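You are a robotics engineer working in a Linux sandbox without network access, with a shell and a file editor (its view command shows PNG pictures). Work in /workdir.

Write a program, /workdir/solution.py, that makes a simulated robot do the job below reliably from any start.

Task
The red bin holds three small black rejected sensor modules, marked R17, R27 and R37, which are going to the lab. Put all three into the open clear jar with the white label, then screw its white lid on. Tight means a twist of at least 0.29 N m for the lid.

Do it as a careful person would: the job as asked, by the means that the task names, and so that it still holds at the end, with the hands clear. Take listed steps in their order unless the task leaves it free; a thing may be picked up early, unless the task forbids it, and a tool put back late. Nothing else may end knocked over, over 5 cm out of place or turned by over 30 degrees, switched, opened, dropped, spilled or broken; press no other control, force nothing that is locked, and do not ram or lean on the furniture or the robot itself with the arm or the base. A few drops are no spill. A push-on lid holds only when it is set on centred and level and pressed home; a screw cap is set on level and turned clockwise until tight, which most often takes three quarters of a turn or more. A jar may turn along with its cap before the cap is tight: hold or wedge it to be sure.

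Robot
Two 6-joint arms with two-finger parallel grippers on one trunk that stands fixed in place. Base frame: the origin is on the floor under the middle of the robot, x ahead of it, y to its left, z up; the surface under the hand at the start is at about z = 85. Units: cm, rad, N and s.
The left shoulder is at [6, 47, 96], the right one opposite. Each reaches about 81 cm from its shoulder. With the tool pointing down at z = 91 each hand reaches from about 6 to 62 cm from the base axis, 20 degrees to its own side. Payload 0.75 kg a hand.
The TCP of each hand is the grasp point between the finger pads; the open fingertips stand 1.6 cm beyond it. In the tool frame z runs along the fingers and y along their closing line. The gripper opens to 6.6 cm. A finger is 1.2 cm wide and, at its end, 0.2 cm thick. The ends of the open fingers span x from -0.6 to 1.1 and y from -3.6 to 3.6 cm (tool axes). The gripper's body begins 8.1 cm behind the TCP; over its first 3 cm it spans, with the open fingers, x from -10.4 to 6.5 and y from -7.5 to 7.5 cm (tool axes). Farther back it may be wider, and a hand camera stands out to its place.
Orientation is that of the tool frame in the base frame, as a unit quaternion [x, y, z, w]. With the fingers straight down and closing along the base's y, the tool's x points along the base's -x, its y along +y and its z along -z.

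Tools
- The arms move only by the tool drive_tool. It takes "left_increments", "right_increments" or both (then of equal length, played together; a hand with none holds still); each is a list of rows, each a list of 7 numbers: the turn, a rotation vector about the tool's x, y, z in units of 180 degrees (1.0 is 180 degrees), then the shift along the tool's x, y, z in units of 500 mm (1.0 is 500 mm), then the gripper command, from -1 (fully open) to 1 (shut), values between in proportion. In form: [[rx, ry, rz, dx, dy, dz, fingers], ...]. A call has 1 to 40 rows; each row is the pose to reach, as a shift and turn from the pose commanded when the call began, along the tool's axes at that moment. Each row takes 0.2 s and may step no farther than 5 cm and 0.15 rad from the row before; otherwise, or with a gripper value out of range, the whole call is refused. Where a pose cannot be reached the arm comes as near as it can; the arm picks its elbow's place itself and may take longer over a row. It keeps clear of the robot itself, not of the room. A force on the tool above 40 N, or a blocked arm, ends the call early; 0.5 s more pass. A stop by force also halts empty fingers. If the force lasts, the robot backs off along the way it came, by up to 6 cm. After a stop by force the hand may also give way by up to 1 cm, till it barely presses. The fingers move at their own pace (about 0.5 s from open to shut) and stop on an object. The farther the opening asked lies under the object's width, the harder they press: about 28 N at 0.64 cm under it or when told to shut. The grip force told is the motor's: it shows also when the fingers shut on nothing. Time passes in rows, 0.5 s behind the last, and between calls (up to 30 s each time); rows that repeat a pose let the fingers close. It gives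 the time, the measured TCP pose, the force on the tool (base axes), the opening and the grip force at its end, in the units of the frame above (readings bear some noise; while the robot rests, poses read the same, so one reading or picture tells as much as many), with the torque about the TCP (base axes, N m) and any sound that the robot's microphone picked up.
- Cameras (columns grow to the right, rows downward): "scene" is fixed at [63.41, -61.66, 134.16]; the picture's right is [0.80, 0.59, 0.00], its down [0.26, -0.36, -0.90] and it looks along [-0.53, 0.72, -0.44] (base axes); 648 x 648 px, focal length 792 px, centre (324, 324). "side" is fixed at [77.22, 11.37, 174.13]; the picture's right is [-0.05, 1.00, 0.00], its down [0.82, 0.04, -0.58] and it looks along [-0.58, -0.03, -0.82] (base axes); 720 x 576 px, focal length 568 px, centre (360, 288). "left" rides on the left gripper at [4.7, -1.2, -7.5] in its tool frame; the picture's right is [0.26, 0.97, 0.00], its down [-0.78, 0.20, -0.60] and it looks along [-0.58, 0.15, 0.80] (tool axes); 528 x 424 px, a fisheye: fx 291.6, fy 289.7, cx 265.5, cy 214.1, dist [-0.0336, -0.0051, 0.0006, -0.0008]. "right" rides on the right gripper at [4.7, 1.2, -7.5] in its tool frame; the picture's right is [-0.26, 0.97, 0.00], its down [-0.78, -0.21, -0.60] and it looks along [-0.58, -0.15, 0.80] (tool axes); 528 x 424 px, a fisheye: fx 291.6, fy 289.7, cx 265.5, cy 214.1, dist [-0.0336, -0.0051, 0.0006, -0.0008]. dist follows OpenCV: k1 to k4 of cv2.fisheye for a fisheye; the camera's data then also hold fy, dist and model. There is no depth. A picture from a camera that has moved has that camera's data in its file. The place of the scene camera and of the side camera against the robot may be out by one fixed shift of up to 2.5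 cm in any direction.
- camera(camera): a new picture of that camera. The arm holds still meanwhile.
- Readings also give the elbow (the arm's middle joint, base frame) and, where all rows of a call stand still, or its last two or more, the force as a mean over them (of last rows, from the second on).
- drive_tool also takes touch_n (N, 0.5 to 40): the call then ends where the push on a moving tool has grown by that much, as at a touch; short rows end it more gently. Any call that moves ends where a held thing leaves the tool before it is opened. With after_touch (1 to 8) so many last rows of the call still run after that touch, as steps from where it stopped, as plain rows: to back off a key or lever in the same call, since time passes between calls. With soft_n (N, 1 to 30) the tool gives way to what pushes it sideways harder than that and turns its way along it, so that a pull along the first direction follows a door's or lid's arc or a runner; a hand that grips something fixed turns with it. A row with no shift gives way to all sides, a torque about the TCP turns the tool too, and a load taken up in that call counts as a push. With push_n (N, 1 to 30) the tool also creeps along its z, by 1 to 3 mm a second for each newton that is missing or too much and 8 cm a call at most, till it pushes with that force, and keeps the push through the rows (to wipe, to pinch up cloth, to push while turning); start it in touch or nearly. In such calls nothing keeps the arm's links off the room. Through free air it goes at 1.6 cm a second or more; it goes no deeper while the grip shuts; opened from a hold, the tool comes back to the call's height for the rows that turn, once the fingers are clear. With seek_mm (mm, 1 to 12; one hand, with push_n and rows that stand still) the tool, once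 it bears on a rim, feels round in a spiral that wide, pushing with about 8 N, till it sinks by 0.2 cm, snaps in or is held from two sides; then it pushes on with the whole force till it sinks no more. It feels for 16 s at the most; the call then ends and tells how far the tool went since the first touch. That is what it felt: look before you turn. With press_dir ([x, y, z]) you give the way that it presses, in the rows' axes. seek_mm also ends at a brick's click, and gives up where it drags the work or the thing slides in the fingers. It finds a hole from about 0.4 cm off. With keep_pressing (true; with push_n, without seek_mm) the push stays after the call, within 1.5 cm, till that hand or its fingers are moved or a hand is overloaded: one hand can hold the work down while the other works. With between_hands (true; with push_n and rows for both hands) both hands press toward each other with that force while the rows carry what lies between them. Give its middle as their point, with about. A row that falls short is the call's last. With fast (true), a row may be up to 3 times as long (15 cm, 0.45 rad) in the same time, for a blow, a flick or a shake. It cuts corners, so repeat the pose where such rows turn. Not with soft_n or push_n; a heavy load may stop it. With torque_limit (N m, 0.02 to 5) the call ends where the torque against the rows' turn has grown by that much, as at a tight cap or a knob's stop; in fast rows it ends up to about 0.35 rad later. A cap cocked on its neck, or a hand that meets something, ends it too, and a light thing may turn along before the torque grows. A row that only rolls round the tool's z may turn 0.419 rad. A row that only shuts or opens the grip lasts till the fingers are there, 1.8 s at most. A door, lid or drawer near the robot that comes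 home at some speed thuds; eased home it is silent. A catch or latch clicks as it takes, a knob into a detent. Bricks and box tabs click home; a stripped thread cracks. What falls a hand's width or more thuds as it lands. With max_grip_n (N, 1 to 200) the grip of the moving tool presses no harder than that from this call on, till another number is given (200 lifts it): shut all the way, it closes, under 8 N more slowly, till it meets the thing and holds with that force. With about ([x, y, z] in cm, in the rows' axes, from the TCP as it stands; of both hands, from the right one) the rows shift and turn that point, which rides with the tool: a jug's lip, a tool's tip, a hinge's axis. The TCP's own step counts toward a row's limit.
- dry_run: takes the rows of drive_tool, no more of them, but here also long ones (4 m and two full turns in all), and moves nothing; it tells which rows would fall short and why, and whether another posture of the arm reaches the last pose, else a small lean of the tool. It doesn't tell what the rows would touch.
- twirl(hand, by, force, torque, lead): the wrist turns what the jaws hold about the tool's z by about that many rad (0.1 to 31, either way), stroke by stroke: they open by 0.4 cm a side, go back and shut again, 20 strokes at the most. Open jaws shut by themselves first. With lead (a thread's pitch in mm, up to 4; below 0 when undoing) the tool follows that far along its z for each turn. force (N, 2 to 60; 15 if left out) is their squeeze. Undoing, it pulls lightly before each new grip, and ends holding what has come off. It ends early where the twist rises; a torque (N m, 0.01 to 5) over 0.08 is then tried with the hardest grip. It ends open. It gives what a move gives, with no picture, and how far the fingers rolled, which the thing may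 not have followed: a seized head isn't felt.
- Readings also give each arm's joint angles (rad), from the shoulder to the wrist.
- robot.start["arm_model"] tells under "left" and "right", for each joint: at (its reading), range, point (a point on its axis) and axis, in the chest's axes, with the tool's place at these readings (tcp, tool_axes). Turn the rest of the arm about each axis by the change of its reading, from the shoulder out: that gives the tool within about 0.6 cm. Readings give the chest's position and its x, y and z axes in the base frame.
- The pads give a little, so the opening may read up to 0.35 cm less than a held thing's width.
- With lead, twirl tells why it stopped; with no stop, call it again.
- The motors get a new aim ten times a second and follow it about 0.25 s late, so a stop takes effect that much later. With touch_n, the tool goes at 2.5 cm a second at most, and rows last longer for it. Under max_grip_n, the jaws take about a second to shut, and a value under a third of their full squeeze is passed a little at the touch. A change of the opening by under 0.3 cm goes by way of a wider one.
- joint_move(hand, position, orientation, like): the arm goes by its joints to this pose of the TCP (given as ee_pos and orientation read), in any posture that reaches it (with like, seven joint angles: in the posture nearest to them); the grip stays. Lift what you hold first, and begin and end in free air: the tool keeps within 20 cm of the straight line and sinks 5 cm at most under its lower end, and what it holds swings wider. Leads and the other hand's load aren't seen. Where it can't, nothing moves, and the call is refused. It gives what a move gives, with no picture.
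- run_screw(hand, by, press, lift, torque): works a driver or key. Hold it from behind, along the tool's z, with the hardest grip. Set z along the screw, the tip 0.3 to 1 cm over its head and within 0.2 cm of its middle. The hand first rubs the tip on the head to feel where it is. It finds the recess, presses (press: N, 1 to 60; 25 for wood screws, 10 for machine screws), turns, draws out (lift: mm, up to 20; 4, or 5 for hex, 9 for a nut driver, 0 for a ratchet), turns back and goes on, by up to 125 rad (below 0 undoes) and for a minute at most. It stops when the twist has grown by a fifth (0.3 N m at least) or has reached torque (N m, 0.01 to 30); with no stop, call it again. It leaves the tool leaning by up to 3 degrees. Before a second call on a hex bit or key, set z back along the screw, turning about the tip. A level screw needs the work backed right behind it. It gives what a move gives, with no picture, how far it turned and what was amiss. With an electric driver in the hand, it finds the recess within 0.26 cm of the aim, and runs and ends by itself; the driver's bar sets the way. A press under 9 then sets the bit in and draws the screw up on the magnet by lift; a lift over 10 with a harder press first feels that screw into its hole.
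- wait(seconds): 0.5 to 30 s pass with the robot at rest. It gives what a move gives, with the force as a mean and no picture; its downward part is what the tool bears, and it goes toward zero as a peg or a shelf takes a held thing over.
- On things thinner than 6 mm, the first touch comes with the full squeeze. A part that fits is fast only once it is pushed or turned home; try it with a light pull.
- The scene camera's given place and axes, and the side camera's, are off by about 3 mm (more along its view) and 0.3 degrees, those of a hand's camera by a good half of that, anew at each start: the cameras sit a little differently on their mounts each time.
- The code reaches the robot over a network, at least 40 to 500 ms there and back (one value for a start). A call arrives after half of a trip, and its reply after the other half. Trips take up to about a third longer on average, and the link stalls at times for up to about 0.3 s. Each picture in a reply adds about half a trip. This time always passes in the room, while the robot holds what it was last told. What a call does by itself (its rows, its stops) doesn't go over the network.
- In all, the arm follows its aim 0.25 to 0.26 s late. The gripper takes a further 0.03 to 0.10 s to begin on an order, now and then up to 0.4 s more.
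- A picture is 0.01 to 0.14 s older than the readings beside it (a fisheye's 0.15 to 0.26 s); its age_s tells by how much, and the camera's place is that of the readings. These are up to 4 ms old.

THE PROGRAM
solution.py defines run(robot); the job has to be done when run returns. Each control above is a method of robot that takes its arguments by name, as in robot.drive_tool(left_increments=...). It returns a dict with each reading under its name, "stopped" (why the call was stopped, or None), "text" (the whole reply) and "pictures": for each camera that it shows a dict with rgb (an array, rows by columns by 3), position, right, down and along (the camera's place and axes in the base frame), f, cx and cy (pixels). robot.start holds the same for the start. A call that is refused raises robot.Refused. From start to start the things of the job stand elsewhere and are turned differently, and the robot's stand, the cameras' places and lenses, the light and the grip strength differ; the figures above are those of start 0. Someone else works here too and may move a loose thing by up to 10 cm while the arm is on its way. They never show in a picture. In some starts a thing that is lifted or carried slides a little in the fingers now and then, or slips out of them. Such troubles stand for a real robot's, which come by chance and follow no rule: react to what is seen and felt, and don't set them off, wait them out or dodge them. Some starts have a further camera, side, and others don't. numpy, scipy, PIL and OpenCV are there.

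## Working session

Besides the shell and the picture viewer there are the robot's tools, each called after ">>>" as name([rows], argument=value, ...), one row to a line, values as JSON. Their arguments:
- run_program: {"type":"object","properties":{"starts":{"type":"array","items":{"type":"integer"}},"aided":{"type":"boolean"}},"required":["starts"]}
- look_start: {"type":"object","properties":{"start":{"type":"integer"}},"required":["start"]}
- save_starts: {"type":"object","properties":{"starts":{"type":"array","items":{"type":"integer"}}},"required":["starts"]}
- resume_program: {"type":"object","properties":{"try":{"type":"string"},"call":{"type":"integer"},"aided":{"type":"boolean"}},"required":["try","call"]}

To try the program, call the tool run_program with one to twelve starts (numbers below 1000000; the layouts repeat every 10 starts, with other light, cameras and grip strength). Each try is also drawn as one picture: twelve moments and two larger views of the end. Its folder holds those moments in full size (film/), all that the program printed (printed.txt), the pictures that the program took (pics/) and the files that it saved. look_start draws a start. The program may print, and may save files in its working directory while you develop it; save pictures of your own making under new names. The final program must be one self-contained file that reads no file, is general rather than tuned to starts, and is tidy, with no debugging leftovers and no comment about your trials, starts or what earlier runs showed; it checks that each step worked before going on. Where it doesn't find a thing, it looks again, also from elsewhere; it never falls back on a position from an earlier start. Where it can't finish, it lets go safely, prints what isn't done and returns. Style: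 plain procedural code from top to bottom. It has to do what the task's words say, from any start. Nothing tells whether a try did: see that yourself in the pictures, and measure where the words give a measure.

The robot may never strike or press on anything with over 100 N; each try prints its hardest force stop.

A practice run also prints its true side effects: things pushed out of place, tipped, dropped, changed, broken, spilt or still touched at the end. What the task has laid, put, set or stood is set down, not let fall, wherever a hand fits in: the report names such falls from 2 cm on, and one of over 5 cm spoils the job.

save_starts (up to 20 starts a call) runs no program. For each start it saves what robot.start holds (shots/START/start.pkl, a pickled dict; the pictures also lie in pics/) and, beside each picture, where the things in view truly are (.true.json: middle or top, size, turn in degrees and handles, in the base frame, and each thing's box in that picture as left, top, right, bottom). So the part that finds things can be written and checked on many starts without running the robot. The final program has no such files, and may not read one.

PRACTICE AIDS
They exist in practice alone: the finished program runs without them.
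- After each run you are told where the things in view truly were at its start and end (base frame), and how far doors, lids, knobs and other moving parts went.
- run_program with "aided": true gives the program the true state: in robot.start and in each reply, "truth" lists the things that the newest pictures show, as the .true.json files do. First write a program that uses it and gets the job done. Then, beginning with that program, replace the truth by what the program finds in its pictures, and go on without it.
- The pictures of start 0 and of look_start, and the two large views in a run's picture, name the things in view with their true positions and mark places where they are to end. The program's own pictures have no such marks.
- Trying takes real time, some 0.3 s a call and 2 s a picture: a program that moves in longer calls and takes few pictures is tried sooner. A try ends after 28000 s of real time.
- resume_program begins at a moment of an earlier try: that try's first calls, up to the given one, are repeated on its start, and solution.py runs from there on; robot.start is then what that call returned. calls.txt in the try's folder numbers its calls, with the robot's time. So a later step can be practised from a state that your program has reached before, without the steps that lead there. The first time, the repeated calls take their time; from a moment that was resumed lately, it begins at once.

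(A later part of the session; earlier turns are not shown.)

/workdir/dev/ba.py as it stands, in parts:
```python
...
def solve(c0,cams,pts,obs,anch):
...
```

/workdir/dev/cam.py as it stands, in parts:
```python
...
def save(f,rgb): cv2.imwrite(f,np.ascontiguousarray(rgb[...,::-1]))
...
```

```bash
mkdir -p /workdir/src; cd /workdir/src; cat > a_base.py <<'EOF'
"""Put the three rejected modules from the red bin into the clear jar and screw its lid on.

Lengths are in cm and places in the base frame. Angles handed to aim() are in degrees, all others in rad.
"""
from types import SimpleNamespace

import cv2
import numpy as np
from scipy.optimize import least_squares
from scipy.spatial import ConvexHull
from scipy.spatial.transform import Rotation

TABLE = 85.0
UP = np.array([0.0, 0.0, 1.0])

# Sizes of the things.
JAR_RADIUS, JAR_HEIGHT = 2.8, 8.8
RING_RADIUS, RING_TUBE, RING_HEIGHT = 2.5, 0.15, 7.25
LID_RADIUS, LID_HEIGHT = 2.6, 1.5
MODULE = np.array([2.6, 1.5, 0.9])
BIN, BIN_FLOOR = np.array([18.5, 8.4, 5.0]), 0.3

# The arms. A soft joint trails its command by LAG, plus or minus FRICTION as it moves.
JOINTS = [0, 1, 3, 4, 5, 6]
LAG = np.radians([0, -1.3, -0.36, 0, 0, 0])
FRICTION = np.radians([0.12, 0.98, 0.30, 0.13, 0.16, 0.2])
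OPEN = 6.6
PAD = np.array([0.3, 0.0, 0.0])

# How far an arm may be from its readings: joint offsets, shift, and turn and shift of its camera.
ARM_ERROR = np.r_[np.radians([1, 1, 1.5, 3, 3, 3]), [0.3] * 3, np.radians([0.2] * 3), [0.12] * 3]
HAND_VIEW_ERROR = np.r_[np.radians([0.15] * 3), [0.1] * 3]
FIXED_VIEW_ERROR = np.r_[np.radians([0.3] * 3), [2.0] * 3]

world = SimpleNamespace()


class GiveUp(Exception):
    """A step cannot be done."""


# ---------------------------------------------------------------- kinematics

def turn(vector):
    return Rotation.from_rotvec(vector).as_matrix()


def turn_of(matrix):
    return Rotation.from_matrix(matrix).as_rotvec()


def aim(yaw, tilt=0.0):
    """Tool axes with the fingers down, then leaned by tilt toward the heading yaw."""
    return turn(UP * np.radians(yaw)) @ turn([0, -np.radians(tilt), 0]) @ np.diag([-1.0, 1.0, -1.0])


def make_arm(start, name):
    model = start["arm_model"][name]
    chest = np.array(start["chest position"])
    axes = np.array(model["axis"])[JOINTS]
    return SimpleNamespace(
        name=name, axes=axes / np.linalg.norm(axes, axis=1, keepdims=True),
        points=np.array(model["point"])[JOINTS] + chest, at=np.array(model["at"])[JOINTS],
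        limits=np.array(model["range"])[JOINTS], tcp=np.array(model["tcp"]) + chest,
        tool=turn(turn_of(np.array(model["tool_axes"]).T)),
        error=np.zeros(len(ARM_ERROR)), slack=LAG.copy(), grip=-1.0)


def forward(arm, q):
    """The tool's place, axes and Jacobian at these joint angles, by the arm's model."""
    R, t, axes, points = np.eye(3), np.zeros(3), [], []
    for axis, point, Q in zip(arm.axes, arm.points, turn(arm.axes * (q - arm.at)[:, None])):
        axes.append(R @ axis)
        points.append(R @ point + t)
        t = t + R @ (point - Q @ point)
        R = R @ Q
    p = R @ arm.tcp + t
    return p, R @ arm.tool, np.vstack([np.cross(axes, p - np.array(points)).T, np.array(axes).T])


def true_forward(arm, q):
    """The same for joint readings, with the arm's measured errors."""
    p, R, J = forward(arm, q + arm.error[:6])
    return p + arm.error[6:9], R, J


def inverse(arm, p, R, q):
    """Joint readings near q that bring the tool to a pose, and how far they fall short of it."""
    weight = np.array([1, 1, 1, 20, 20, 20.0])
    for _ in range(40):
        p0, R0, J = true_forward(arm, q)
        miss, J = np.r_[p - p0, turn_of(R @ R0.T)] * weight, J * weight[:, None]
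        if np.abs(miss).max() < 5e-3:
            break
        step = np.linalg.solve(J.T @ J + 0.3 * np.eye(6), J.T @ miss)
        q = np.clip(q + step * min(1, 0.3 / np.abs(step).max()), arm.limits[:, 0] + 0.03, arm.limits[:, 1] - 0.03)
    return q, np.abs(miss).max()


def joints(arm):
    return np.array(world.reading[arm.name + "_joint angles"])[JOINTS]


def pose(arm):
    return true_forward(arm, joints(arm))[:2]


def width(arm):
    return world.reading[arm.name + "_gripper_width"]


def finger_corners(opening, side):
    """Corners of one finger in the tool frame."""
    sections = [(1.6, -0.2, 0.8, 0.2), (-4.2, -2.3, 2.7, 2.8), (-8.1, -2.3, 2.7, 3.0)]
    return np.array([[x, side * (opening / 2 + y), z]
                     for z, x0, x1, thick in sections for x in (x0, x1) for y in (0, thick)])

EOF
cat > b_cam.py <<'EOF'

# ---------------------------------------------------------------- cameras

def make_view(picture, arm=None):
    """A picture with its camera's model; a hand's camera is placed by that arm's joints."""
    view = SimpleNamespace(
        rgb=np.ascontiguousarray(picture["rgb"]), arm=arm, error=np.zeros(6),
        given_p=np.array(picture["position"], float),
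        given_R=turn(turn_of(np.stack([picture["right"], picture["down"], picture["along"]], 1))),
        focal=np.array([picture["f"], picture.get("fy", picture["f"])]),
        centre=np.array([picture["cx"], picture["cy"]]),
        lens=np.r_[picture["dist"][::-1], 1] if picture.get("model") == "fisheye" else None)
    view.q = joints(arm) if arm else None
    place_view(view)
    view.clear = cv2.erode(np.ones(view.rgb.shape[:2], np.uint8), np.ones((7, 7), np.uint8), borderValue=0)
    if arm:
        p, R = pose(arm)
        for side in (-1, 1):
            view.clear[covered(view, p + finger_corners(width(arm), side) @ R.T)] = 0
        view.clear[pixel_rays(view) @ view.R[:, 2] < 0.54] = 0
        view.clear = cv2.erode(view.clear, np.ones((9, 9), np.uint8))
    return view


def place_view(view):
    """Set where the camera truly was; returns how its turn and shift depend on the arm's errors."""
    p, R, slope = view.given_p, view.given_R, None
    if view.arm:
        p0, R0, _ = forward(view.arm, view.q)
        p1, R1, J = true_forward(view.arm, view.q)
        p = p1 + R1 @ (R0.T @ (p - p0) + view.arm.error[12:])
        R = R1 @ turn(view.arm.error[9:12]) @ R0.T @ R
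        none = np.zeros((3, 3))
        slope = np.block([[J[3:], none, R1, none], [J[:3] + np.cross(J[3:].T, p - p1).T, np.eye(3), none, R1]])
    view.p, view.R = p + view.error[3:], turn(view.error[:3]) @ R
    return slope


def project(view, points):
    local = (np.asarray(points, float) - view.p) @ view.R
    if view.lens is None:
        return local[..., :2] / np.maximum(local[..., 2:], 1e-3) * view.focal + view.centre
    off = np.hypot(local[..., 0], local[..., 1]) + 1e-9
    angle = np.arctan2(off, local[..., 2])
    return local[..., :2] * (angle * np.polyval(view.lens, angle ** 2) / off)[..., None] * view.focal + view.centre


def rays(view, pixels):
    flat = (np.asarray(pixels, float) - view.centre) / view.focal
    off = np.linalg.norm(flat, axis=-1, keepdims=True) + 1e-9
    angle = np.arctan(off)
    if view.lens is not None:
        for _ in range(6):
            angle = off / np.polyval(view.lens, angle ** 2)
    return np.concatenate([flat * np.sin(angle) / off, np.cos(angle)], -1) @ view.R.T


def pixel_rays(view):
    return rays(view, np.indices(view.rgb.shape[:2])[::-1].transpose(1, 2, 0))


def on_plane(view, pixels, z):
    ray = rays(view, pixels)
    return view.p + ray * (z - view.p[2]) / ray[..., 2:]


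def covered(view, corners):
    """Which pixels a convex body covers."""
    planes = ConvexHull(corners).equations
    slope = pixel_rays(view)[::2, ::2] @ planes[:, :3].T
    reach = -(planes[:, :3] @ view.p + planes[:, 3]) / np.where(slope == 0, 1e-9, slope)
    hit = np.where(slope < 0, reach, 0).max(-1) < np.where(slope > 0, reach, np.inf).min(-1)
    return cv2.resize(hit.astype(np.uint8), view.rgb.shape[1::-1], interpolation=cv2.INTER_NEAREST) > 0


def sample(image, pixels, smooth=cv2.INTER_LINEAR):
    pixels = pixels.astype(np.float32)
    return cv2.remap(image, pixels[..., 0], pixels[..., 1], smooth)


def plane_grid(low, high, z, per_cm):
    """Points of a level plane, x down the rows and y along the columns."""
    x, y = (np.arange(low[i], high[i], 1 / per_cm) for i in (0, 1))
    return np.stack(np.broadcast_arrays(x[:, None], y[None, :], z), -1)


def sharpness(view, points):
    """Pixels that a level cm takes up at these points, the worse way round."""
    way = points - view.p
    return view.focal[0] * np.abs(way[..., 2]) / (way ** 2).sum(-1)


# ---------------------------------------------------------------- calibration

def match_marks(views, search):
    """Find marks on the table again in the other views: their places and the (view, mark, pixel) sightings."""
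    per_cm, half = 6, 9
    span = int(search * per_cm)
    grid = plane_grid((16, -62), (88, 52), TABLE, per_cm)
    maps, usable = [], []
    for view in views:
        pixels = project(view, grid)
        grey = np.log(np.maximum(sample(view.rgb[..., 1].astype(np.float32), pixels, cv2.INTER_CUBIC), 0) + 20)
        maps.append(cv2.GaussianBlur(grey, (0, 0), 1) - cv2.GaussianBlur(grey, (0, 0), 5))
        seen = sample(view.clear, pixels, cv2.INTER_NEAREST) * (sharpness(view, grid) > 2)
        usable.append(cv2.erode(seen, np.ones((17, 17), np.uint8)))
    marks, sightings = [], []
    for i, view in enumerate(views):
        inner = np.pad(usable[i][half + span:-half - span, half + span:-half - span], half + span)
        corners = cv2.goodFeaturesToTrack(maps[i], 70, 0.003, 12, mask=inner, blockSize=7)
        for col, row in [] if corners is None else corners[:, 0].astype(int):
            patch = maps[i][row - half:row + half + 1, col - half:col + half + 1]
            found = []
            for j, other in enumerate(views):
                if j == i or not usable[j][row, col]:
                    continue
                window = maps[j][row - half - span:row + half + span + 1, col - half - span:col + half + span + 1]
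                peak = lone_peak(cv2.matchTemplate(window, patch, cv2.TM_CCOEFF_NORMED))
                if peak is not None and usable[j][row + int(peak[0]) - span, col + int(peak[1]) - span]:
                    found.append((j, len(marks), *project(other, grid[row, col] + np.r_[(peak - span) / per_cm, 0])))
            if found:
                sightings += [(i, len(marks), *project(view, grid[row, col]))] + found
                marks.append(grid[row, col])
    return np.array(marks), np.array(sightings)


def lone_peak(score):
    """Row and column of the one clear peak of a correlation, or None."""
    _, best, _, (col, row) = cv2.minMaxLoc(score)
    if best < 0.8 or min(row, col) == 0 or max(row, col) == len(score) - 1:
        return None
    before, after = score[[row - 1, row], [col, col - 1]], score[[row + 1, row], [col, col + 1]]
    score[max(0, row - 4):row + 5, max(0, col - 4):col + 5] = 0
    if score.max() > best - 0.1:
        return None
    return np.array([row, col]) + 0.5 * (before - after) / (before + after - 2 * best - 1e-9)


def adjust(views, marks, sightings):
    """Bundle adjustment of the arms' errors, the views and the marks; returns the good sightings per view."""
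    arms, count, size = [world.left, world.right], len(views), len(ARM_ERROR)
    which, mark = sightings[:, 0].astype(int), sightings[:, 1].astype(int)
    local = np.zeros((len(sightings), 3))
    for i, view in enumerate(views):
        local[which == i] = rays(view, sightings[which == i, 2:]) @ view.R
    focal = np.array([view.focal[0] for view in views])[which, None]
    spread = np.concatenate([ARM_ERROR] * 2 + [HAND_VIEW_ERROR if view.arm else FIXED_VIEW_ERROR for view in views])
    for round_ in range(24):
        chain = np.c_[np.zeros((6 * count, 2 * size)), np.eye(6 * count)]
        for i, view in enumerate(views):
            slope = place_view(view)
            if view.arm:
                first = size * (view.arm is world.right)
                chain[6 * i:6 * i + 6, first:first + size] = slope
        way = marks[mark] - np.array([view.p for view in views])[which]
        distance = np.linalg.norm(way, axis=1, keepdims=True)
        way /= distance
        seen = np.einsum("nij,nj->ni", np.array([view.R for view in views])[which], local)
        miss = (way - seen) * focal
        by_mark = (np.eye(3) - way[:, :, None] * way[:, None, :]) * (focal / distance)[..., None]
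        by_view = np.concatenate([np.cross(np.eye(3), seen[:, None, :] * focal[..., None]), -by_mark], 2)
        weight = 2 / (1 + (miss ** 2).sum(1) / max(0.7, 8 * 0.7 ** round_) ** 2)
        rows = np.concatenate([by_view, by_mark, miss[..., None]], 2)
        normal = np.zeros((len(marks), count, 10, 10))
        normal[mark, which] = weight[:, None, None] * rows.transpose(0, 2, 1) @ rows
        views_part, marks_part = normal.sum(0), normal.sum(1)
        both = normal[:, :, :6, 6:9].reshape(len(marks), 6 * count, 3)

        # Marks lie on the table or above it, never under it.
        height = marks[:, 2] - TABLE
        band = max(0.08, 0.7 * 0.8 ** round_) * np.where(height > 0, 1, 3)
        hold = 1 / band.min() ** 2 / (1 + (height / band) ** 2) ** 2 + 0.05
        marks_part[:, 8, 8] += hold
        marks_part[:, 8, 9] += hold * height

        solve_marks = np.linalg.inv(marks_part[:, 6:9, 6:9] + 1e-3 * np.eye(3))
        reduced = both @ solve_marks
        matrix = -np.tensordot(reduced, both, ([0, 2], [0, 2]))
        for i in range(count):
            matrix[6 * i:6 * i + 6, 6 * i:6 * i + 6] += views_part[i, :6, :6]
        gradient = views_part[:, :6, 9].ravel() - np.einsum("nik,nk->i", reduced, marks_part[:, 6:9, 9])
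        errors = np.concatenate([item.error for item in arms + views])
        step = -np.linalg.solve(chain.T @ matrix @ chain + np.diag(spread ** -2),
                                chain.T @ gradient + errors / spread ** 2)
        marks -= np.einsum("nij,nj->ni", solve_marks, marks_part[:, 6:9, 9] + both.transpose(0, 2, 1) @ (chain @ step))
        for item in arms + views:
            item.error, step = item.error + step[:len(item.error)], step[len(item.error):]
    for view in views:
        place_view(view)
    return np.bincount(which[np.linalg.norm(miss, axis=1) < 1.5], minlength=count)

EOF
cat > ../dev/t1.py <<'EOF'
import pickle,sys,time
exec(open('/workdir/src/a_base.py').read()+open('/workdir/src/b_cam.py').read())
np.set_printoptions(suppress=True,linewidth=200,precision=2)
def load(s,run,idx=None):
    st=pickle.load(open(f'/workdir/shots/{s}/start.pkl','rb')); world.reading=st
    world.left,world.right=make_arm(st,'left'),make_arm(st,'right')
    views=[make_view(st['pictures']['scene'])]
    L=[l for l in pickle.load(open(run+'/log.pkl','rb')) if l['cam'] in('left','right')]
    for i,l in enumerate(L):
        if idx is None or i in idx:
            world.reading=l['last']; views.append(make_view(l['reply']['pictures'][l['cam']],getattr(world,l['cam'])))
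    return views
if __name__=='__main__':
  for s in (1,3,5,6,8,9):
   for idx in (None,(0,1,3,5,6,9,10,11,14,15)):
    t=time.time(); V=load(s,f'/workdir/runs/003_start{s}',idx)
    for search in (4,2,1):
        m,o=match_marks(V,search); c=adjust(V,m,o)
    print(s,round(time.time()-t,1),c)
    for a in (world.left,world.right): print('  ',np.degrees(a.error[:6]),a.error[6:9],np.degrees(a.error[9:12]),a.error[12:])
    print('   res',np.degrees(np.std([v.error[:3] for v in V[1:]],0)),np.std([v.error[3:] for v in V[1:]],0),np.histogram(m[:,2]-85,np.arange(-.75,1.3,.1))[0])
EOF
cd ../dev; python t1.py
```

```text
1 26.1 [ 50 162 148 291 306 297 249 148 160 165 199  93 164 261 249 183  44  15 187]
   [-0.57 -0.24 -0.02  2.6  -1.52  2.93] [-0.1   0.03  0.1 ] [ 0.02 -0.06 -0.03] [-0.13  0.09  0.11]
   [ 0.3   0.15 -0.32 -1.64  0.61  3.31] [ 0.1  -0.01 -0.15] [ 0.13 -0.08  0.01] [ 0.03  0.05 -0.06]
   res [0.06 0.07 0.08] [0.04 0.05 0.05] [  0   0   0   0   0   0   0 322   3  24   9  27  45  17  14  12  14  10   7   5]
1 9.7 [ 33 108 113 124 128  54 133  73 116  90  23]
   [-0.53  0.21 -0.96  2.66 -0.98  2.94] [-0.11  0.1  -0.01] [-0.09 -0.06 -0.02] [-0.09  0.04  0.07]
   [ 0.26  0.05 -0.22 -1.64  0.55  3.3 ] [ 0.1  -0.08 -0.11] [ 0.1  -0.06  0.01] [ 0.02  0.01 -0.04]
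   res [0.05 0.04 0.03] [0.03 0.04 0.04] [  0   0   0   0   0   0   0 145   5   7   7  14  21   8   4   9   9   4   2   0]
3 25.1 [ 65 280 208 415 413 362 377 197 158 293 299  69 177 390 374 278  62  39 302]
   [-0.54  0.16 -0.35  1.78 -1.08 -2.26] [-0.06 -0.    0.08] [-0.1  0.   0. ] [-0.11  0.06  0.09]
   [ 0.45  0.5  -0.69 -2.34  1.52  0.43] [ 0.04  0.01 -0.01] [ 0.11 -0.   -0.02] [ 0.07  0.13 -0.19]
   res [0.05 0.07 0.03] [0.03 0.07 0.03] [  0   0   0   0   0   0   0 275  23  17   8   6  40 109  52  27  25  18  13   9]
3 9.2 [ 45 159 137 178 198  98 170  53 120 153  40]
   [-0.49  0.32 -0.79  1.77 -0.74 -2.24] [-0.06 -0.01 -0.02] [-0.09 -0.01  0.  ] [-0.07  0.06  0.08]
   [ 0.52  0.32 -0.59 -2.33  1.57  0.48] [ 0.04  0.02 -0.05] [ 0.1  -0.01 -0.01] [ 0.03  0.06 -0.1 ]
   res [0.05 0.06 0.03] [0.03 0.07 0.03] [  0   0   0   0   0   0   0 131  14   8   2   7  18  56  22   8  15   5   7   5]
5 25.3 [ 40 222 245 309 359 321 270 165 126 236 242 117 255 384 381 199  55  27 310]
   [ 0.22 -0.27  0.32 -0.36 -1.12  1.69] [-0.03  0.05  0.01] [ 0.01 -0.05 -0.02] [ 0.14  0.04 -0.08]
   [-0.47 -0.53  0.81  1.5  -1.27  0.08] [ 0.03 -0.07  0.08] [ 0.13 -0.03 -0.  ] [ 0.03  0.01 -0.05]
   res [0.02 0.04 0.02] [0.03 0.03 0.03] [  0   0   0   0   0   0   0 335   7  18   8  17  63  66  40  26  24  19   8   4]
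5 8.9 [ 26 128 166 167 146  75 136  89 156 122  32]
   [ 0.13 -0.3   0.07 -0.31 -0.8   1.61] [-0.03  0.02 -0.09] [-0.01 -0.01 -0.02] [ 0.13  0.03 -0.03]
   [-0.42 -0.5   0.71  1.49 -1.23  0.15] [ 0.03 -0.05  0.05] [ 0.09 -0.02  0.  ] [-0.01 -0.   -0.02]
   res [0.02 0.03 0.02] [0.03 0.02 0.04] [  0   0   0   0   0   0   0 176   1   7   4  13  40  21  19  15  15   4   3   2]
6 23.8 [ 33 314 284 419 408 366 396 220 189 357 316 110 261 487 483 322 127  86 407]
   [-0.23  0.43 -0.94 -0.18  1.96  1.51] [-0.03  0.25 -0.34] [-0.1   0.04  0.  ] [-0.06 -0.03  0.17]
   [-0.7  -0.42 -0.72  3.07  2.51 -4.43] [ 0.07 -0.26 -0.29] [-0.28 -0.25 -0.01] [-0.16 -0.07 -0.  ]
   res [0.06 0.05 0.06] [0.06 0.05 0.07] [  0   0   0   0   0   0   0 328  33   4  10  31  44 121  62  75  45  11   4   6]
6 8.4 [ 19 176 159 186 199  94 170  70 165 152  62]
   [-0.25  0.12 -0.2  -0.31  1.58  1.52] [-0.09  0.16 -0.22] [ 0.02  0.   -0.01] [-0.06  0.04  0.15]
   [-0.52 -0.37 -0.31  3.05  1.84 -4.3 ] [ 0.13 -0.17 -0.07] [-0.21 -0.04 -0.01] [-0.01 -0.04  0.02]
   res [0.05 0.06 0.05] [0.04 0.05 0.03] [  0   0   0   0   0   0   1 156  14   2   6  11  26  49  38  18  16   2   3   3]
8 25.5 [ 20 255 214 355 364 348 387 180 136 304 251  59 171 370 378 266  68   0 293]
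   [-1.55  1.01 -2.11  2.5   4.9   2.97] [ 0.25  0.35 -0.14] [ 0.09 -0.09 -0.  ] [-0.1  -0.02  0.04]
   [ 1.07 -0.42 -0.23  0.11 -2.02 -0.66] [-0.29 -0.33 -0.06] [-0.02 -0.12 -0.  ] [-0.08 -0.03  0.06]
   res [0.09 0.07 0.06] [0.07 0.07 0.05] [  0   0   0   0   0   0   0 272   5  14  14  34  33 135  45  14  28   8   8   3]
8 9.1 [  1 135 125 161 194  83 142  51 115 137  33]
   [-1.58  0.51 -1.1   2.31  4.3   3.2 ] [ 0.16  0.26 -0.05] [ 0.07 -0.05 -0.01] [-0.12  0.02  0.09]
   [ 1.29 -0.39  0.03  0.08 -2.46 -0.66] [-0.18 -0.28  0.04] [ 0.04 -0.01 -0.  ] [-0.02 -0.01  0.02]
   res [0.1  0.06 0.06] [0.06 0.06 0.05] [  0   0   0   0   0   0   0 117   0   6  10  17  31  55  10  10  16   9   5   5]
9 22.1 [101 294 247 370 363 351 351 212 160 305 314  97 254 387 425 293 111  54 363]
   [ 0.44  0.51 -0.38 -1.91  0.53 -1.1 ] [-0.07  0.01  0.09] [-0.04  0.11  0.02] [-0.13 -0.04  0.04]
   [-0.17  0.04 -0.3   0.35  1.37 -3.22] [ 0.05  0.01 -0.08] [-0.09 -0.08 -0.02] [-0.06  0.01 -0.  ]
   res [0.03 0.03 0.02] [0.03 0.03 0.03] [  0   0   0   0   0   0   0 337  27  18  15  18  45 111  54  36  19  18   6   7]
9 8.2 [ 59 168 157 164 172  95 178  82 169 157  60]
   [ 0.43  0.34 -0.18 -1.9   0.51 -1.15] [-0.07 -0.04  0.04] [-0.03  0.06  0.01] [-0.09 -0.    0.04]
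   [-0.06  0.03 -0.17  0.35  1.14 -3.09] [ 0.05  0.07 -0.06] [-0.06 -0.02 -0.01] [-0.    0.    0.01]
   res [0.03 0.03 0.03] [0.02 0.03 0.02] [  0   0   0   0   0   0   0 170  13   9   5  15  18  44  25  16   8   7   1   6]
```

```bash
cd /workdir/src; cat > c_find.py <<'EOF'

# ---------------------------------------------------------------- finding round things

def edges_of(view):
    """A smoothed logarithm of the picture, and how sure an edge each pixel is."""
    if not hasattr(view, "edges"):
        smooth = cv2.GaussianBlur(np.log(view.rgb.astype(np.float32) + 25), (0, 0), 0.9)
        power = sum(cv2.Sobel(smooth, -1, dx, 1 - dx, scale=1 / 8) ** 2 for dx in (0, 1)).sum(2)
        view.edges = smooth, power / (power + 8 * np.median(power[view.clear > 0]) + 1e-5)
    return view.edges


def circle_votes(views, grid, radii):
    """For each point of a level grid, how well the views show circles of these radii round it (1 at best)."""
    per_cm = 1 / (grid[1, 0, 0] - grid[0, 0, 0])
    half = int(max(radii) * per_cm) + 3
    across = (np.arange(-half, half + 1)[:, None] + 1j * np.arange(-half, half + 1)) / per_cm
    ring = sum(np.exp(-((np.abs(across) - radius) * per_cm / 0.8) ** 2) for radius in radii)
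    ring /= ring.sum()
    facing = ring * np.exp(2j * np.angle(across))
    votes, seen = np.zeros(grid.shape[:2], complex), np.zeros(grid.shape[:2])
    for view in views:
        smooth, sure = edges_of(view)
        pixels = project(view, grid)
        flat = sample(smooth, pixels)
        way = ((cv2.Sobel(flat, -1, 0, 1) + 1j * cv2.Sobel(flat, -1, 1, 0)) ** 2).sum(2)
        visible = sample(view.clear, pixels, cv2.INTER_NEAREST) * np.clip(sharpness(view, grid) / 3 - 0.5, 0, 1)
        votes += way / (np.abs(way) + 1e-9) * sample(sure, pixels) * visible
        seen += visible
    score = cv2.filter2D(votes.real, -1, facing.real) + cv2.filter2D(votes.imag, -1, facing.imag)
    return score / (cv2.filter2D(seen, -1, ring) + 0.1 * len(views))


def best_points(score, grid, count):
    """The highest separate peaks of a score on a grid."""
    score, peaks = score.copy(), []
    for _ in range(count):
        at = np.unravel_index(score.argmax(), score.shape)
        peaks.append((grid[at], score[at]))
        score[np.linalg.norm(grid - grid[at], axis=2) < 2] = -1
    return peaks


def circle_support(view, centres, radii, axes):
    """Edge contrast along circles round each of the centres, and the share of them in sight."""
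    angle = np.linspace(0, 2 * np.pi, 72, endpoint=False)
    out = np.cos(angle)[:, None] * axes[:, 0] + np.sin(angle)[:, None] * axes[:, 1]
    smooth, total, seen = edges_of(view)[0], 0, 0
    for radius in radii:
        pixels = project(view, centres[:, None] + radius * out)
        along = np.roll(pixels, 1, 1) - np.roll(pixels, -1, 1)
        across = along[..., ::-1] * [1, -1] / np.linalg.norm(along, axis=2, keepdims=True)
        step = [np.linalg.norm(sample(smooth, pixels + way) - sample(smooth, pixels - way), axis=2)
                for way in (across, across[..., ::-1] * [1, -1])]
        visible = sample(view.clear, pixels, cv2.INTER_NEAREST)
        total += (visible * (step[0] - step[1]) / (step[0] + step[1] + 0.12)).mean(1) / len(radii)
        seen += visible.mean(1) / len(radii)
    return total, seen


def fit_circle(views, guess, radii, reach, rise, axes=np.eye(3)):
    """The centre of the best circle within reach sideways and rise along its axis, and its contrast."""
    centre = np.array(guess, float)
    for shrink in (1, 0.4, 0.15, 0.05):
        side, height = np.linspace(-reach, reach, 13) * shrink, np.linspace(-rise, rise, 9 if rise else 1) * shrink
        moves = np.stack(np.meshgrid(side, side, height), -1).reshape(-1, 3)
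        sight = (centre - views[-1].p) @ axes
        moves[:, :2] += moves[:, 2:] * sight[:2] / sight[2]
        centres = centre + moves @ axes.T
        total, seen = np.sum([circle_support(view, centres, radii, axes) for view in views], 0)
        best = total.argmax()
        centre = centres[best]
    return centre, total[best] / max(seen[best], 0.4)

EOF
cat > ../dev/t2.py <<'EOF'
from t1 import *
import t1,json
exec(open('/workdir/src/c_find.py').read())
def tr(s,name):
    for cn in('side','scene','right','left'):
        for t in json.load(open(f'/workdir/shots/{s}/pics/000_{cn}.true.json'))['things']:
            if t['name']==name: return np.array(t['centre'])
for s in (1,3,5,6,8,9):
    V=load(s,f'/workdir/runs/003_start{s}',(0,1,3,5,6,9,10,11,14,15))
    for search in (4,2,1):
        m,o=match_marks(V,search); c=adjust(V,m,o)
    for name,z,rr in (('nozzle tip jar',92.25,(2.35,2.65)),('lid',86.5,(2.6,))):
        t=time.time(); g=plane_grid((18,-45),(68,35),z,8); sc=circle_votes(V,g,rr); P=best_points(sc,g,3); T=tr(s,name); T[2]=z
        print(s,name[:3],[(p[:2]-T[:2],round(v,2)) for p,v in P],round(time.time()-t,1)); t=time.time()
        p=min(P,key=lambda p:np.linalg.norm(p[0]-T))[0]
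        c,v=fit_circle(V,p,rr,.5,.6); print('     fit',c-T,round(v,2),round(time.time()-t,1))
EOF
cd ../dev; python t2.py
```

```text
1 noz [(array([ 0.2 , -0.43]), np.float64(0.52)), (array([ 17.58, -13.43]), np.float64(0.18)), (array([ 11.33, -25.18]), np.float64(0.18))] 1.1
     fit [ 0.23 -0.42  0.04] 0.44 2.6
1 lid [(array([ 0.12, -0.38]), np.float64(0.61)), (array([14.88, -1.62]), np.float64(0.29)), (array([-1.38, 11.5 ]), np.float64(0.26))] 0.8
     fit [ 0.22 -0.43 -0.11] 0.6 1.2
3 noz [(array([ 0.17, -0.3 ]), np.float64(0.58)), (array([20.05, 34.45]), np.float64(0.18)), (array([20.55, 39.08]), np.float64(0.17))] 1.0
     fit [ 0.14 -0.25  0.08] 0.55 2.7
3 lid [(array([ 0.12, -0.25]), np.float64(0.64)), (array([13. , 37.5]), np.float64(0.3)), (array([ 2.88, 29.25]), np.float64(0.26))] 0.8
     fit [ 0.09 -0.29 -0.08] 0.63 1.4
5 noz [(array([0.3 , 0.15]), np.float64(0.6)), (array([ 3.05, 28.52]), np.float64(0.2)), (array([-4.95, 25.15]), np.float64(0.2))] 1.0
     fit [0.23 0.18 0.02] 0.5 3.0
5 lid [(array([0.25, 0.25]), np.float64(0.6)), (array([13.  , 37.88]), np.float64(0.3)), (array([12.5 , -2.88]), np.float64(0.26))] 0.8
     fit [ 0.31  0.21 -0.17] 0.62 1.3
6 noz [(array([-0.48,  0.38]), np.float64(0.61)), (array([ 5.4, 22.5]), np.float64(0.2)), (array([14.65, 30.75]), np.float64(0.2))] 1.1
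     fit [-0.5   0.41  0.08] 0.56 3.1
6 lid [(array([-0.5 ,  0.38]), np.float64(0.59)), (array([11.75, 37.  ]), np.float64(0.32)), (array([ 12.5 , -13.62]), np.float64(0.26))] 1.0
     fit [-0.44  0.42 -0.05] 0.55 1.5
8 noz [(array([-0.08,  0.43]), np.float64(0.44)), (array([22.42, 43.55]), np.float64(0.18)), (array([ 15.8 , -28.57]), np.float64(0.17))] 1.1
     fit [-0.05  0.47 -0.05] 0.4 3.0
8 lid [(array([0.12, 0.62]), np.float64(0.52)), (array([12.25, 38.62]), np.float64(0.26)), (array([-7.25, 11.88]), np.float64(0.26))] 0.9
     fit [ 0.27  0.57 -0.17] 0.46 1.5
9 noz [(array([-0.27,  0.23]), np.float64(0.58)), (array([ 7.98, 14.35]), np.float64(0.22)), (array([ 7.98, 12.35]), np.float64(0.19))] 1.0
     fit [-0.27  0.22  0.06] 0.55 3.2
9 lid [(array([-0.25,  0.25]), np.float64(0.61)), (array([ 5., 27.]), np.float64(0.29)), (array([ 15.  , -18.38]), np.float64(0.27))] 0.8
     fit [-0.24  0.19 -0.1 ] 0.59 1.4
```

```bash
cd /workdir/src; python - <<'EOF'
s=open('c_find.py').read()
i=s.index('def circle_support')
s=s[:i]+'''def circle_support(view, centres, radius, tube, axes):
    """Edge contrast along a circle (or both sides of a thin ring) round each centre, and the share in sight."""
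    angle = np.linspace(0, 2 * np.pi, 72, endpoint=False)
    points = centres[:, None] + radius * (np.cos(angle)[:, None] * axes[:, 0] + np.sin(angle)[:, None] * axes[:, 1])
    middle = project(view, points)
    along = np.roll(middle, 1, 1) - np.roll(middle, -1, 1)
    along /= np.linalg.norm(along, axis=2, keepdims=True)
    across = along[..., ::-1] * [1, -1]
    wide = tube * view.focal[0] / np.linalg.norm(points - view.p, axis=2, keepdims=True)
    smooth, total, seen = edges_of(view)[0], [], []
    for pixels in [middle + wide * across, middle - wide * across] if tube else [middle]:
        step = [np.abs(sample(smooth, pixels + way) - sample(smooth, pixels - way)).sum(2) for way in (across, along)]
        visible = sample(view.clear, pixels, cv2.INTER_NEAREST)
        total.append(visible * (step[0] - step[1]) / (step[0] + step[1] + 0.2))
        seen.append(visible)
    return np.mean(total, (0, 2)), np.mean(seen, (0, 2))


def fit_circle(views, guess, radius, tube, reach, axes=np.eye(3)):
    """The centre of the best circle within about reach of the guess, and its contrast (1 at best)."""
    centre = np.array(guess, float)
    sight = (centre - views[-1].p) / np.linalg.norm(centre - views[-1].p)
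    right = np.cross(views[-1].R[:, 1], sight)
    right /= np.linalg.norm(right)
    basis = np.array([right, np.cross(sight, right), sight])
    for side, depth, count in ((reach, min(reach, 0.8), int(reach / 0.07) | 1), (0.12, 0.4, 7), (0.04, 0.12, 7)):
        moves = np.meshgrid(*[np.linspace(-side, side, count)] * 2, np.linspace(-depth, depth, 7))
        centres = centre + np.stack(moves, -1).reshape(-1, 3) @ basis
        total, seen = np.sum([circle_support(view, centres, radius, tube, axes) for view in views], 0)
        best = total.argmax()
        centre = centres[best]
    return centre, total[best] / max(seen[best], 0.4)

'''
open('c_find.py','w').write(s)
EOF
cat > d_move.py <<'EOF'

# ---------------------------------------------------------------- moving

def send(arm, commands, **options):
    """Drive through these joint commands; returns why the call was stopped, or None."""
    p0, R0, _ = forward(arm, joints(arm) + arm.slack)
    rows = []
    for command in commands:
        p, R, _ = forward(arm, command)
        rows.append([float(v) for v in (*turn_of(R0.T @ R) / np.pi, *R0.T @ (p - p0) / 50, arm.grip)])
    world.reading = world.robot.drive_tool(**{arm.name + "_increments": rows}, **options)
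    stop = world.reading["stopped"]
    if stop:
        arm.slack = LAG.copy()
        if "left the tool" in stop:
            raise Slipped
    return stop


def follow(arm, path, lean=False, **options):
    """Go along a path of joint readings, leading each joint by its friction. With lean the lead stays on."""
    start = last = joints(arm)
    side, commands = np.zeros(6), []
    for q in path:
        moving = np.abs(q - last) > np.radians(0.05)
        side, last = np.where(moving, np.sign(q - last), side), np.where(moving, q, last)
        commands.append(q + LAG + side * FRICTION)
    commands += [commands[-1]] * 3 + ([] if lean else [path[-1] + LAG])
    stop = send(arm, commands, **options)
    q = joints(arm)
    if lean and not stop:
        arm.slack = commands[-1] - q
    elif not stop:
        moved = (q - start) * side > np.radians(0.15)
        arm.slack = np.where(moved, LAG, LAG + side * np.minimum((path[-1] - q) * side, 0))
    return stop


def move(arm, p, R, step=2.5, within=None, lean=False):
    """Move the tool in a straight line, and again while it ends farther off than within."""
    for _ in range(5 if within else 1):
        p0, R0 = pose(arm)
        swivel = turn_of(R @ R0.T)
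        count = int(np.clip(np.ceil(max(np.linalg.norm(p - p0) / step, np.linalg.norm(swivel) / 0.09)), 1, 34))
        path = [joints(arm)]
        for part in np.arange(1, count + 1) / count:
            path.append(inverse(arm, p0 + (p - p0) * part, turn(swivel * part) @ R0, path[-1])[0])
        if follow(arm, path[1:], lean) or not within or np.abs(pose(arm)[0] - p).max() < within:
            break
    return np.linalg.norm(pose(arm)[0] - p)


def heading(arm, p):
    """The bearing of a place from the arm's shoulder, in degrees."""
    return np.degrees(np.arctan2(p[1] - arm.points[0, 1], p[0] - arm.points[0, 0]))


def posture(arm, p, R):
    """Joint readings for a pose with the elbow up and the forearm unrolled, or None if that is a strain."""
    tilt = np.arccos(np.clip(-R[2, 2], -1, 1))
    seed = np.array([np.radians(heading(arm, p)) * arm.axes[0, 2], 0.3, 1.5, 0, 1.3 - 1.4 * tilt, 0])
    q, miss = inverse(arm, p, R, seed)
    return q if miss < 0.05 and q[2] > 0.65 and abs(q[3]) < 1.2 else None


def lowest(arm, q):
    p, R, _ = true_forward(arm, q)
    return p[2] + (HAND @ R[2]).min()


def travel(arm, p, R):
    """Rise clear of everything on the table, swing over by the joints, and end at the pose or above it."""
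    p0, R0 = pose(arm)
    if lowest(arm, joints(arm)) < CLEAR - 0.7:
        move(arm, p0 + UP * (CLEAR - lowest(arm, joints(arm))), R0)
    p = np.array([p[0], p[1], max(p[2], CLEAR - (HAND @ R[2]).min())])
    tilt = np.arccos(np.clip(-R[2, 2], -1, 1))
    seed = np.array([np.radians(heading(arm, p)) * arm.axes[0, 2], 0.3, 1.5, 0, 1.3 - 1.4 * tilt, 0])
    start, goal = joints(arm), inverse(arm, p, R, seed)[0]
    count = max(2, int(np.ceil(np.abs(goal - start) @ [20, 20, 16, 10, 11, 9])))
    path = np.linspace(start, goal, count + 1)[1:]
    for q in path[:-1]:
        q[1] -= max(0, CLEAR - 0.7 - lowest(arm, q)) / np.linalg.norm(true_forward(arm, q)[2][2, 1])
    for part in np.array_split(path, -(-count // 34)):
        if follow(arm, part):
            raise GiveUp(f"the {arm.name} arm was stopped on its way")


def fingers(arm, opening, force=200):
    """Set the opening (0 shuts the grip with that force); returns the opening read."""
    arm.grip = float(np.clip(1 - 2 * opening / OPEN, -1, 1))
    send(arm, [joints(arm) + arm.slack], max_grip_n=force)
    return width(arm)


def park(arm):
    side = 1 if arm is world.left else -1
    travel(arm, np.array([21, 35 * side, 108.0]), aim(-35 * side))


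def look(arm):
    """A new picture from this arm's hand."""
    world.reading = world.robot.wait(seconds=0.5)
    return make_view(world.robot.camera(camera=arm.name)["pictures"][arm.name], arm)


# ---------------------------------------------------------------- the survey

SURVEY = {
    "right": [(30, -34, 106, 20, 0), (40, -25, 104, 75, 0), (40, -13, 104, 45, 15), (30, -13, 106, 10, 0),
              (33, -19, 102, 45, 40)],
    "left": [(32, 22, 106, -20, 0), (42, 14, 103, 5, 8), (34, 6, 104, -75, 10), (34, -3, 103, -58, 40),
             (29, 6, 103, -58, 62)],
}


def survey():
    """Photograph the table with both hands, and measure from the pictures how the arms truly stand."""
    views = [make_view(world.robot.start["pictures"]["scene"])]
    park(world.left)
    for arm in (world.right, world.left):
        for x, y, z, yaw, tilt in SURVEY[arm.name]:
            travel(arm, np.array([x, y, z], float), aim(yaw, tilt))
            views.append(look(arm))
        park(arm)
    for search in (4, 2, 1):
        sightings = adjust(views, *match_marks(views, search))
    return views, sightings

EOF
python - <<'EOF'
s=open('/workdir/src/a_base.py').read()
s=s.replace('''PAD = np.array([0.3, 0.0, 0.0])
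''','''PAD = np.array([0.3, 0.0, 0.0])
CLEAR = TABLE + JAR_HEIGHT + 2.7

# Outermost points of a hand in the tool frame: fingertips, knuckles, rail and the two cameras.
HAND = np.array([[x, y * side, z] for side in (-1, 1) for x, y, z in [
    (-0.2, 3.5, 1.6), (0.8, 3.5, 1.6), (-2.3, 6.2, -4.2), (2.7, 6.2, -4.2), (-2.3, 7.5, -8.1), (2.3, 7.5, -8.1),
    (6.5, 2.3, -7.0), (6.5, 2.3, -9.5), (-11, 2.1, -9.5), (-11, 2.1, -13.5)]])
''')
s=s.replace('''    """A step cannot be done."""
''','''    """A step cannot be done."""


class Slipped(Exception):
    """What a hand held has left its fingers."""
''')
open('/workdir/src/a_base.py','w').write(s)
EOF
cat > ../dev/dbg.py <<'EOF'

# ---- dev hooks
import pickle as _pk, time as _tm
np.set_printoptions(suppress=True,precision=2,linewidth=200)
LOG=[]
_mv=make_view
def make_view(picture,arm=None):
    v=_mv(picture,arm); LOG.append(dict(pic=picture,arm=arm.name if arm else None,reading={k:x for k,x in world.reading.items() if k not in('pictures','arm_model')},err=[world.left.error.copy(),world.right.error.copy()],tag=getattr(world,'tag',''))); return v
def dump(): _pk.dump(dict(log=LOG,start={k:x for k,x in START.items()},err=[world.left.error,world.right.error]),open('log.pkl','wb'))
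def show(tag='',names=('nozzle tip jar','lid'),cams=('side',)):
    T={}
    for c in cams:
        r=world.robot.camera(camera=c)
        for t in r['truth']:
            if t['name'] in names: T[t['name'],tuple(t['centre'])]=t
    print('   TRUTH',tag,' '.join(f"{t['name'][:3]}{t['centre']}/{t['yaw']:.0f}/{t['tilt']}" for t in T.values()))
def extra():
    return [l for l in world.reading['text'].split('\n') if not l.startswith(('left','right','chest','clock'))]
def begin(robot):
    global START
    world.robot=robot; world.reading=robot.start
    if 'arm_model' in robot.start and robot.start['clock']==0:
        START=robot.start; world.left,world.right=make_arm(START,'left'),make_arm(START,'right')
def keep(name,**kw): _pk.dump(dict(left=world.left,right=world.right,START=START,**kw),open(f'/workdir/dev/{name}.pkl','wb'))
def recall(name):
    global START
    d=_pk.load(open(f'/workdir/dev/{name}.pkl','rb')); world.left,world.right,START=d['left'],d['right'],d['START']; return d
EOF
cat > ../dev/exp8.py <<'EOF'
def run(robot):
    begin(robot); L,Rt=world.left,world.right
    V,c=survey(); print(c,np.degrees(L.error[:6]),np.degrees(Rt.error[:6]))
    g=plane_grid((18,-45),(68,35),92.25,8); J,v=fit_circle(V,best_points(circle_votes(V,g,(2.35,2.65)),g,1)[0][0],2.5,.15,.4); print('jar',J,v)
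    g=plane_grid((18,-45),(68,35),86.5,8); C,v=fit_circle(V,best_points(circle_votes(V,g,(2.6,)),g,1)[0][0],2.6,0,.4); print('lid',C,v); show()
    hd=heading(L,J); R=aim(hd+180 if hd<-90 else hd)
    travel(Rt,C,R); move(Rt,C+UP*3.2-R@[.15,0,0],R,within=.15); C,v=fit_circle([look(Rt)],C,2.6,0,1); print('lid',C,v)
    P=C-R@[.15,0,0]; P[2]=88.6; move(Rt,P,R,within=.1); C,v=fit_circle([look(Rt)],C,2.6,0,.5); print('lid',C,v)
    P=C-R@[.15,0,0]; P[2]=86.0; move(Rt,P,R,step=.5,lean=True); z=pose(Rt)[0][2]; print('touch',pose(Rt)[0]-P,z-1.6)
    P[2]=z+.25; move(Rt,P,R,within=.1); print(fingers(Rt,0)); show()
    move(Rt,P+UP*4,R); p,R1=pose(Rt); c,v=fit_circle([look(Rt)],p+R1@[0,0,.35],2.6,0,.7,R1); inhand=R1.T@(c-p); print('in hand',inhand,v); show()
    RL=aim(hd,76); u=np.r_[RL[:2,2],0]/np.hypot(*RL[:2,2]); G=np.r_[J[:2],90.4]-.6*u
    travel(L,G-8*u,RL); move(L,G-8*u,RL,within=.15); J1,v=fit_circle([look(L)],J,2.5,.15,1); print('ring from left',J1-J,v)
    G=np.r_[J1[:2],J1[2]-1.85]-.6*u; move(L,G-4.5*u,RL,within=.12); J1,v=fit_circle([look(L)],J1,2.5,.15,.5); print('ring from left',J1-J,v)
    G=np.r_[J1[:2],J1[2]-1.85]-.6*u; print(move(L,G,RL,step=.7)); show(); print(fingers(L,0)); show()
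    J1,v=fit_circle([look(L)],J1,2.5,.15,.5); print('ring from left',J1-J,v)
    P=J+UP*5+u*4.5; travel(Rt,P,R); move(Rt,P,R,within=.2); J2,v=fit_circle([look(Rt)],J,2.5,.15,1); print('ring from right',J2-J,v)
    P=J2+UP*(1.55+1.5+.6)-R@inhand; move(Rt,P+UP*.8,R); print(move(Rt,P,R,within=.06)); show(); look(Rt); look(L)
    keep('s8_%d'%round(J[0]),P=P,R=R,J=J2,inhand=inhand); dump()
EOF
cat > ../dev/mk <<'EOF'
#!/bin/bash
cd /workdir; cat src/[a-d]_*.py dev/dbg.py dev/$1.py > solution.py
EOF
chmod +x ../dev/mk; ../dev/mk exp8
```

```text
(no output)
```

>>> run_program(starts=[7], aided=true)

```text
start 7: the program ran to its end; ended at 260 s after 90 calls; force stops 0; side effects: tip jar is still touched; tip jar/cap is still touched; picture: runs/009_start7/film.png
truly, at the start (base frame, cm): rejected sensor module middle [42.9, 21.4, 85.7], turned -90.0 degrees; nozzle tip jar middle [32.9, -9.1, 89.4], turned 0.0 degrees; rejected sensor module middle [43.0, 17.4, 85.7], turned -90.0 degrees; rejected sensor module middle [43.1, 13.4, 85.7], turned -90.0 degrees; lid middle [40.0, -19.0, 85.7], turned -90.0 degrees; red reject bin middle [43.0, 16.8, 87.5], turned -90.0 degrees; hex key middle [55.0, -7.2, 85.2], turned -70.0 degrees; green module tray middle [57.8, -22.2, 85.4], turned -90.0 degrees; sensor module middle [53.8, -34.3, 85.7], turned -90.0 degrees; sensor module middle [61.8, -16.8, 85.7], turned -90.0 degrees; sensor module middle [61.8, -20.4, 85.7], turned -90.0 degrees; foam swab middle [61.3, -3.5, 85.4], turned -75.0 degrees
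truly, at the end (base frame, cm): rejected sensor module middle [42.9, 21.4, 85.7], turned -90.0 degrees; nozzle tip jar middle [32.8, -9.2, 89.6], turned 0.0 degrees; rejected sensor module middle [43.0, 17.4, 85.7], turned -90.0 degrees; rejected sensor module middle [43.1, 13.4, 85.7], turned -90.0 degrees; lid middle [32.8, -9.3, 95.2], turned -90.0 degrees; hex key middle [55.0, -7.2, 85.2], turned -70.0 degrees; green module tray middle [57.8, -22.2, 85.4], turned -90.0 degrees; red reject bin middle [43.0, 16.8, 87.5], turned -90.0 degrees; foam swab middle [61.3, -3.5, 85.4], turned -75.0 degrees; sensor module middle [61.8, -16.8, 85.7], turned -90.0 degrees; sensor module middle [61.8, -20.4, 85.7], turned -90.0 degrees; sensor module middle [61.8, -24.0, 85.7], turned -90.0 degrees; sensor module middle [53.8, -34.3, 85.7], turned -90.0 degrees; sensor module middle [61.8, -27.6, 85.7], turned -90.0 degrees; sensor module middle [57.8, -34.3, 85.7], turned -90.0 degrees; sensor module middle [53.8, -37.9, 85.7], turned -90.0 degrees
truly, parts that move: red main switch turns from 0 (shut) to 90 (open) degrees: 90 at the start, 90 to 90 on the way, 90 at the end; top drawer slides from 0 (shut) to 380 (open) mm: 0 at the start, 0 to 0 on the way, 0 at the end
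[ 48 198 162 242 207 193  78  65 124 178  58] [-0.01 -0.39  0.55  1.29 -1.04  1.48] [ 0.72  0.    0.15 -3.21  1.62 -1.44]
jar [32.5  -9.42 92.32] 0.5051303741915915
lid [ 39.58 -19.42  86.44] 0.5442833906948457
   TRUTH  noz[32.9, -9.1, 89.4]/0/0 lid[40.0, -19.0, 85.7]/-90/0
lid [ 39.69 -19.23  86.36] 0.48750898241996765
lid [ 39.66 -19.23  86.4 ] 0.5634676814079285
touch [ 0.05 -0.04  0.74] 85.14405298128456
5.05
   TRUTH  noz[32.9, -9.1, 89.4]/0/0 lid[40.0, -19.0, 85.8]/-90/0
in hand [0.24 0.18 0.39] 0.5114849622433002
   TRUTH  noz[32.9, -9.1, 89.4]/0/0 lid[40.0, -19.0, 89.8]/-90/1
ring from left [ 0.47 -1.06  0.27] 0.4490258991718292
ring from left [ 0.38 -0.95  0.34] 0.3954920768737793
0.16551270610751154
   TRUTH  noz[32.9, -9.1, 89.4]/0/0 lid[40.1, -19.0, 90.0]/-90/1
5.13
   TRUTH  noz[32.8, -9.2, 89.4]/0/0 lid[40.1, -19.0, 90.0]/-90/1
ring from left [ 0.11 -0.3   0.26] 0.40326317212053836
ring from right [0.06 0.1  0.03] 0.5933128901890347
0.18201918473690631
   TRUTH  noz[32.8, -9.2, 89.6]/0/0 lid[32.8, -9.3, 95.1]/-90/0
```

```bash
cd /workdir/dev; cat > lg.py <<'EOF'
import pickle,sys,time,json,glob
exec(''.join(open(f).read() for f in sorted(glob.glob('/workdir/src/[a-z]_*.py'))))
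from cam import grid,save
np.set_printoptions(suppress=True,linewidth=200,precision=2)
def loadrun(run,final=True):
    d=pickle.load(open(glob.glob(f'/workdir/runs/{run}*/log.pkl')[0],'rb')); st=d['start']
    world.left,world.right=make_arm(st,'left'),make_arm(st,'right'); world.left.error,world.right.error=d['err']
    return d
def V(d,i):
    l=d['log'][i]; world.reading=l['reading']; v=make_view(l['pic'],getattr(world,l['arm']) if l['arm'] else None); v.tag=l['tag']; return v
def ring(c,r,n=40,axes=np.eye(3)):
    a=np.linspace(0,2*np.pi,n,endpoint=False); return c+r*(np.cos(a)[:,None]*axes[:,0]+np.sin(a)[:,None]*axes[:,1])
def draw(v,curves,k=1,mask=False):
    im=v.rgb.copy()
    if mask: im[v.clear==0,2]=np.minimum(im[v.clear==0,2].astype(int)+60,255)
    im=cv2.resize(im,None,fx=k,fy=k,interpolation=cv2.INTER_CUBIC)
    for C,col in zip(curves,[(0,255,0),(255,0,0),(0,100,255),(255,0,255)]*9):
        for p in (project(v,C)+.5)*k-.5: cv2.circle(im,(int(round(p[0])),int(round(p[1]))),1,col,-1)
    return im
EOF
cat > c2.py <<'EOF'
from lg import *
d=loadrun('009'); J=np.array([32.5,-9.42,92.3]); ims=[]
for i,dj in zip(range(14,20),[(.47,-1.06,.27),(.38,-.95,.34),(.11,-.3,.26),(.06,.1,0),(0,0,0),(0,0,0)]):
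    v=V(d,i); ims.append(draw(v,[ring(J+dj,2.5),ring(J,2.5)],1,True)); print(pose(v.arm)[0])
save('m1.png',grid(ims,3))
EOF
python c2.py
```

```text
[28.83 -1.62 90.42]
[30.83 -5.75 90.67]
[32.62 -9.91 90.81]
[ 34.4  -13.56  97.47]
[32.5  -9.76 96.3 ]
[32.64 -9.96 90.89]
```

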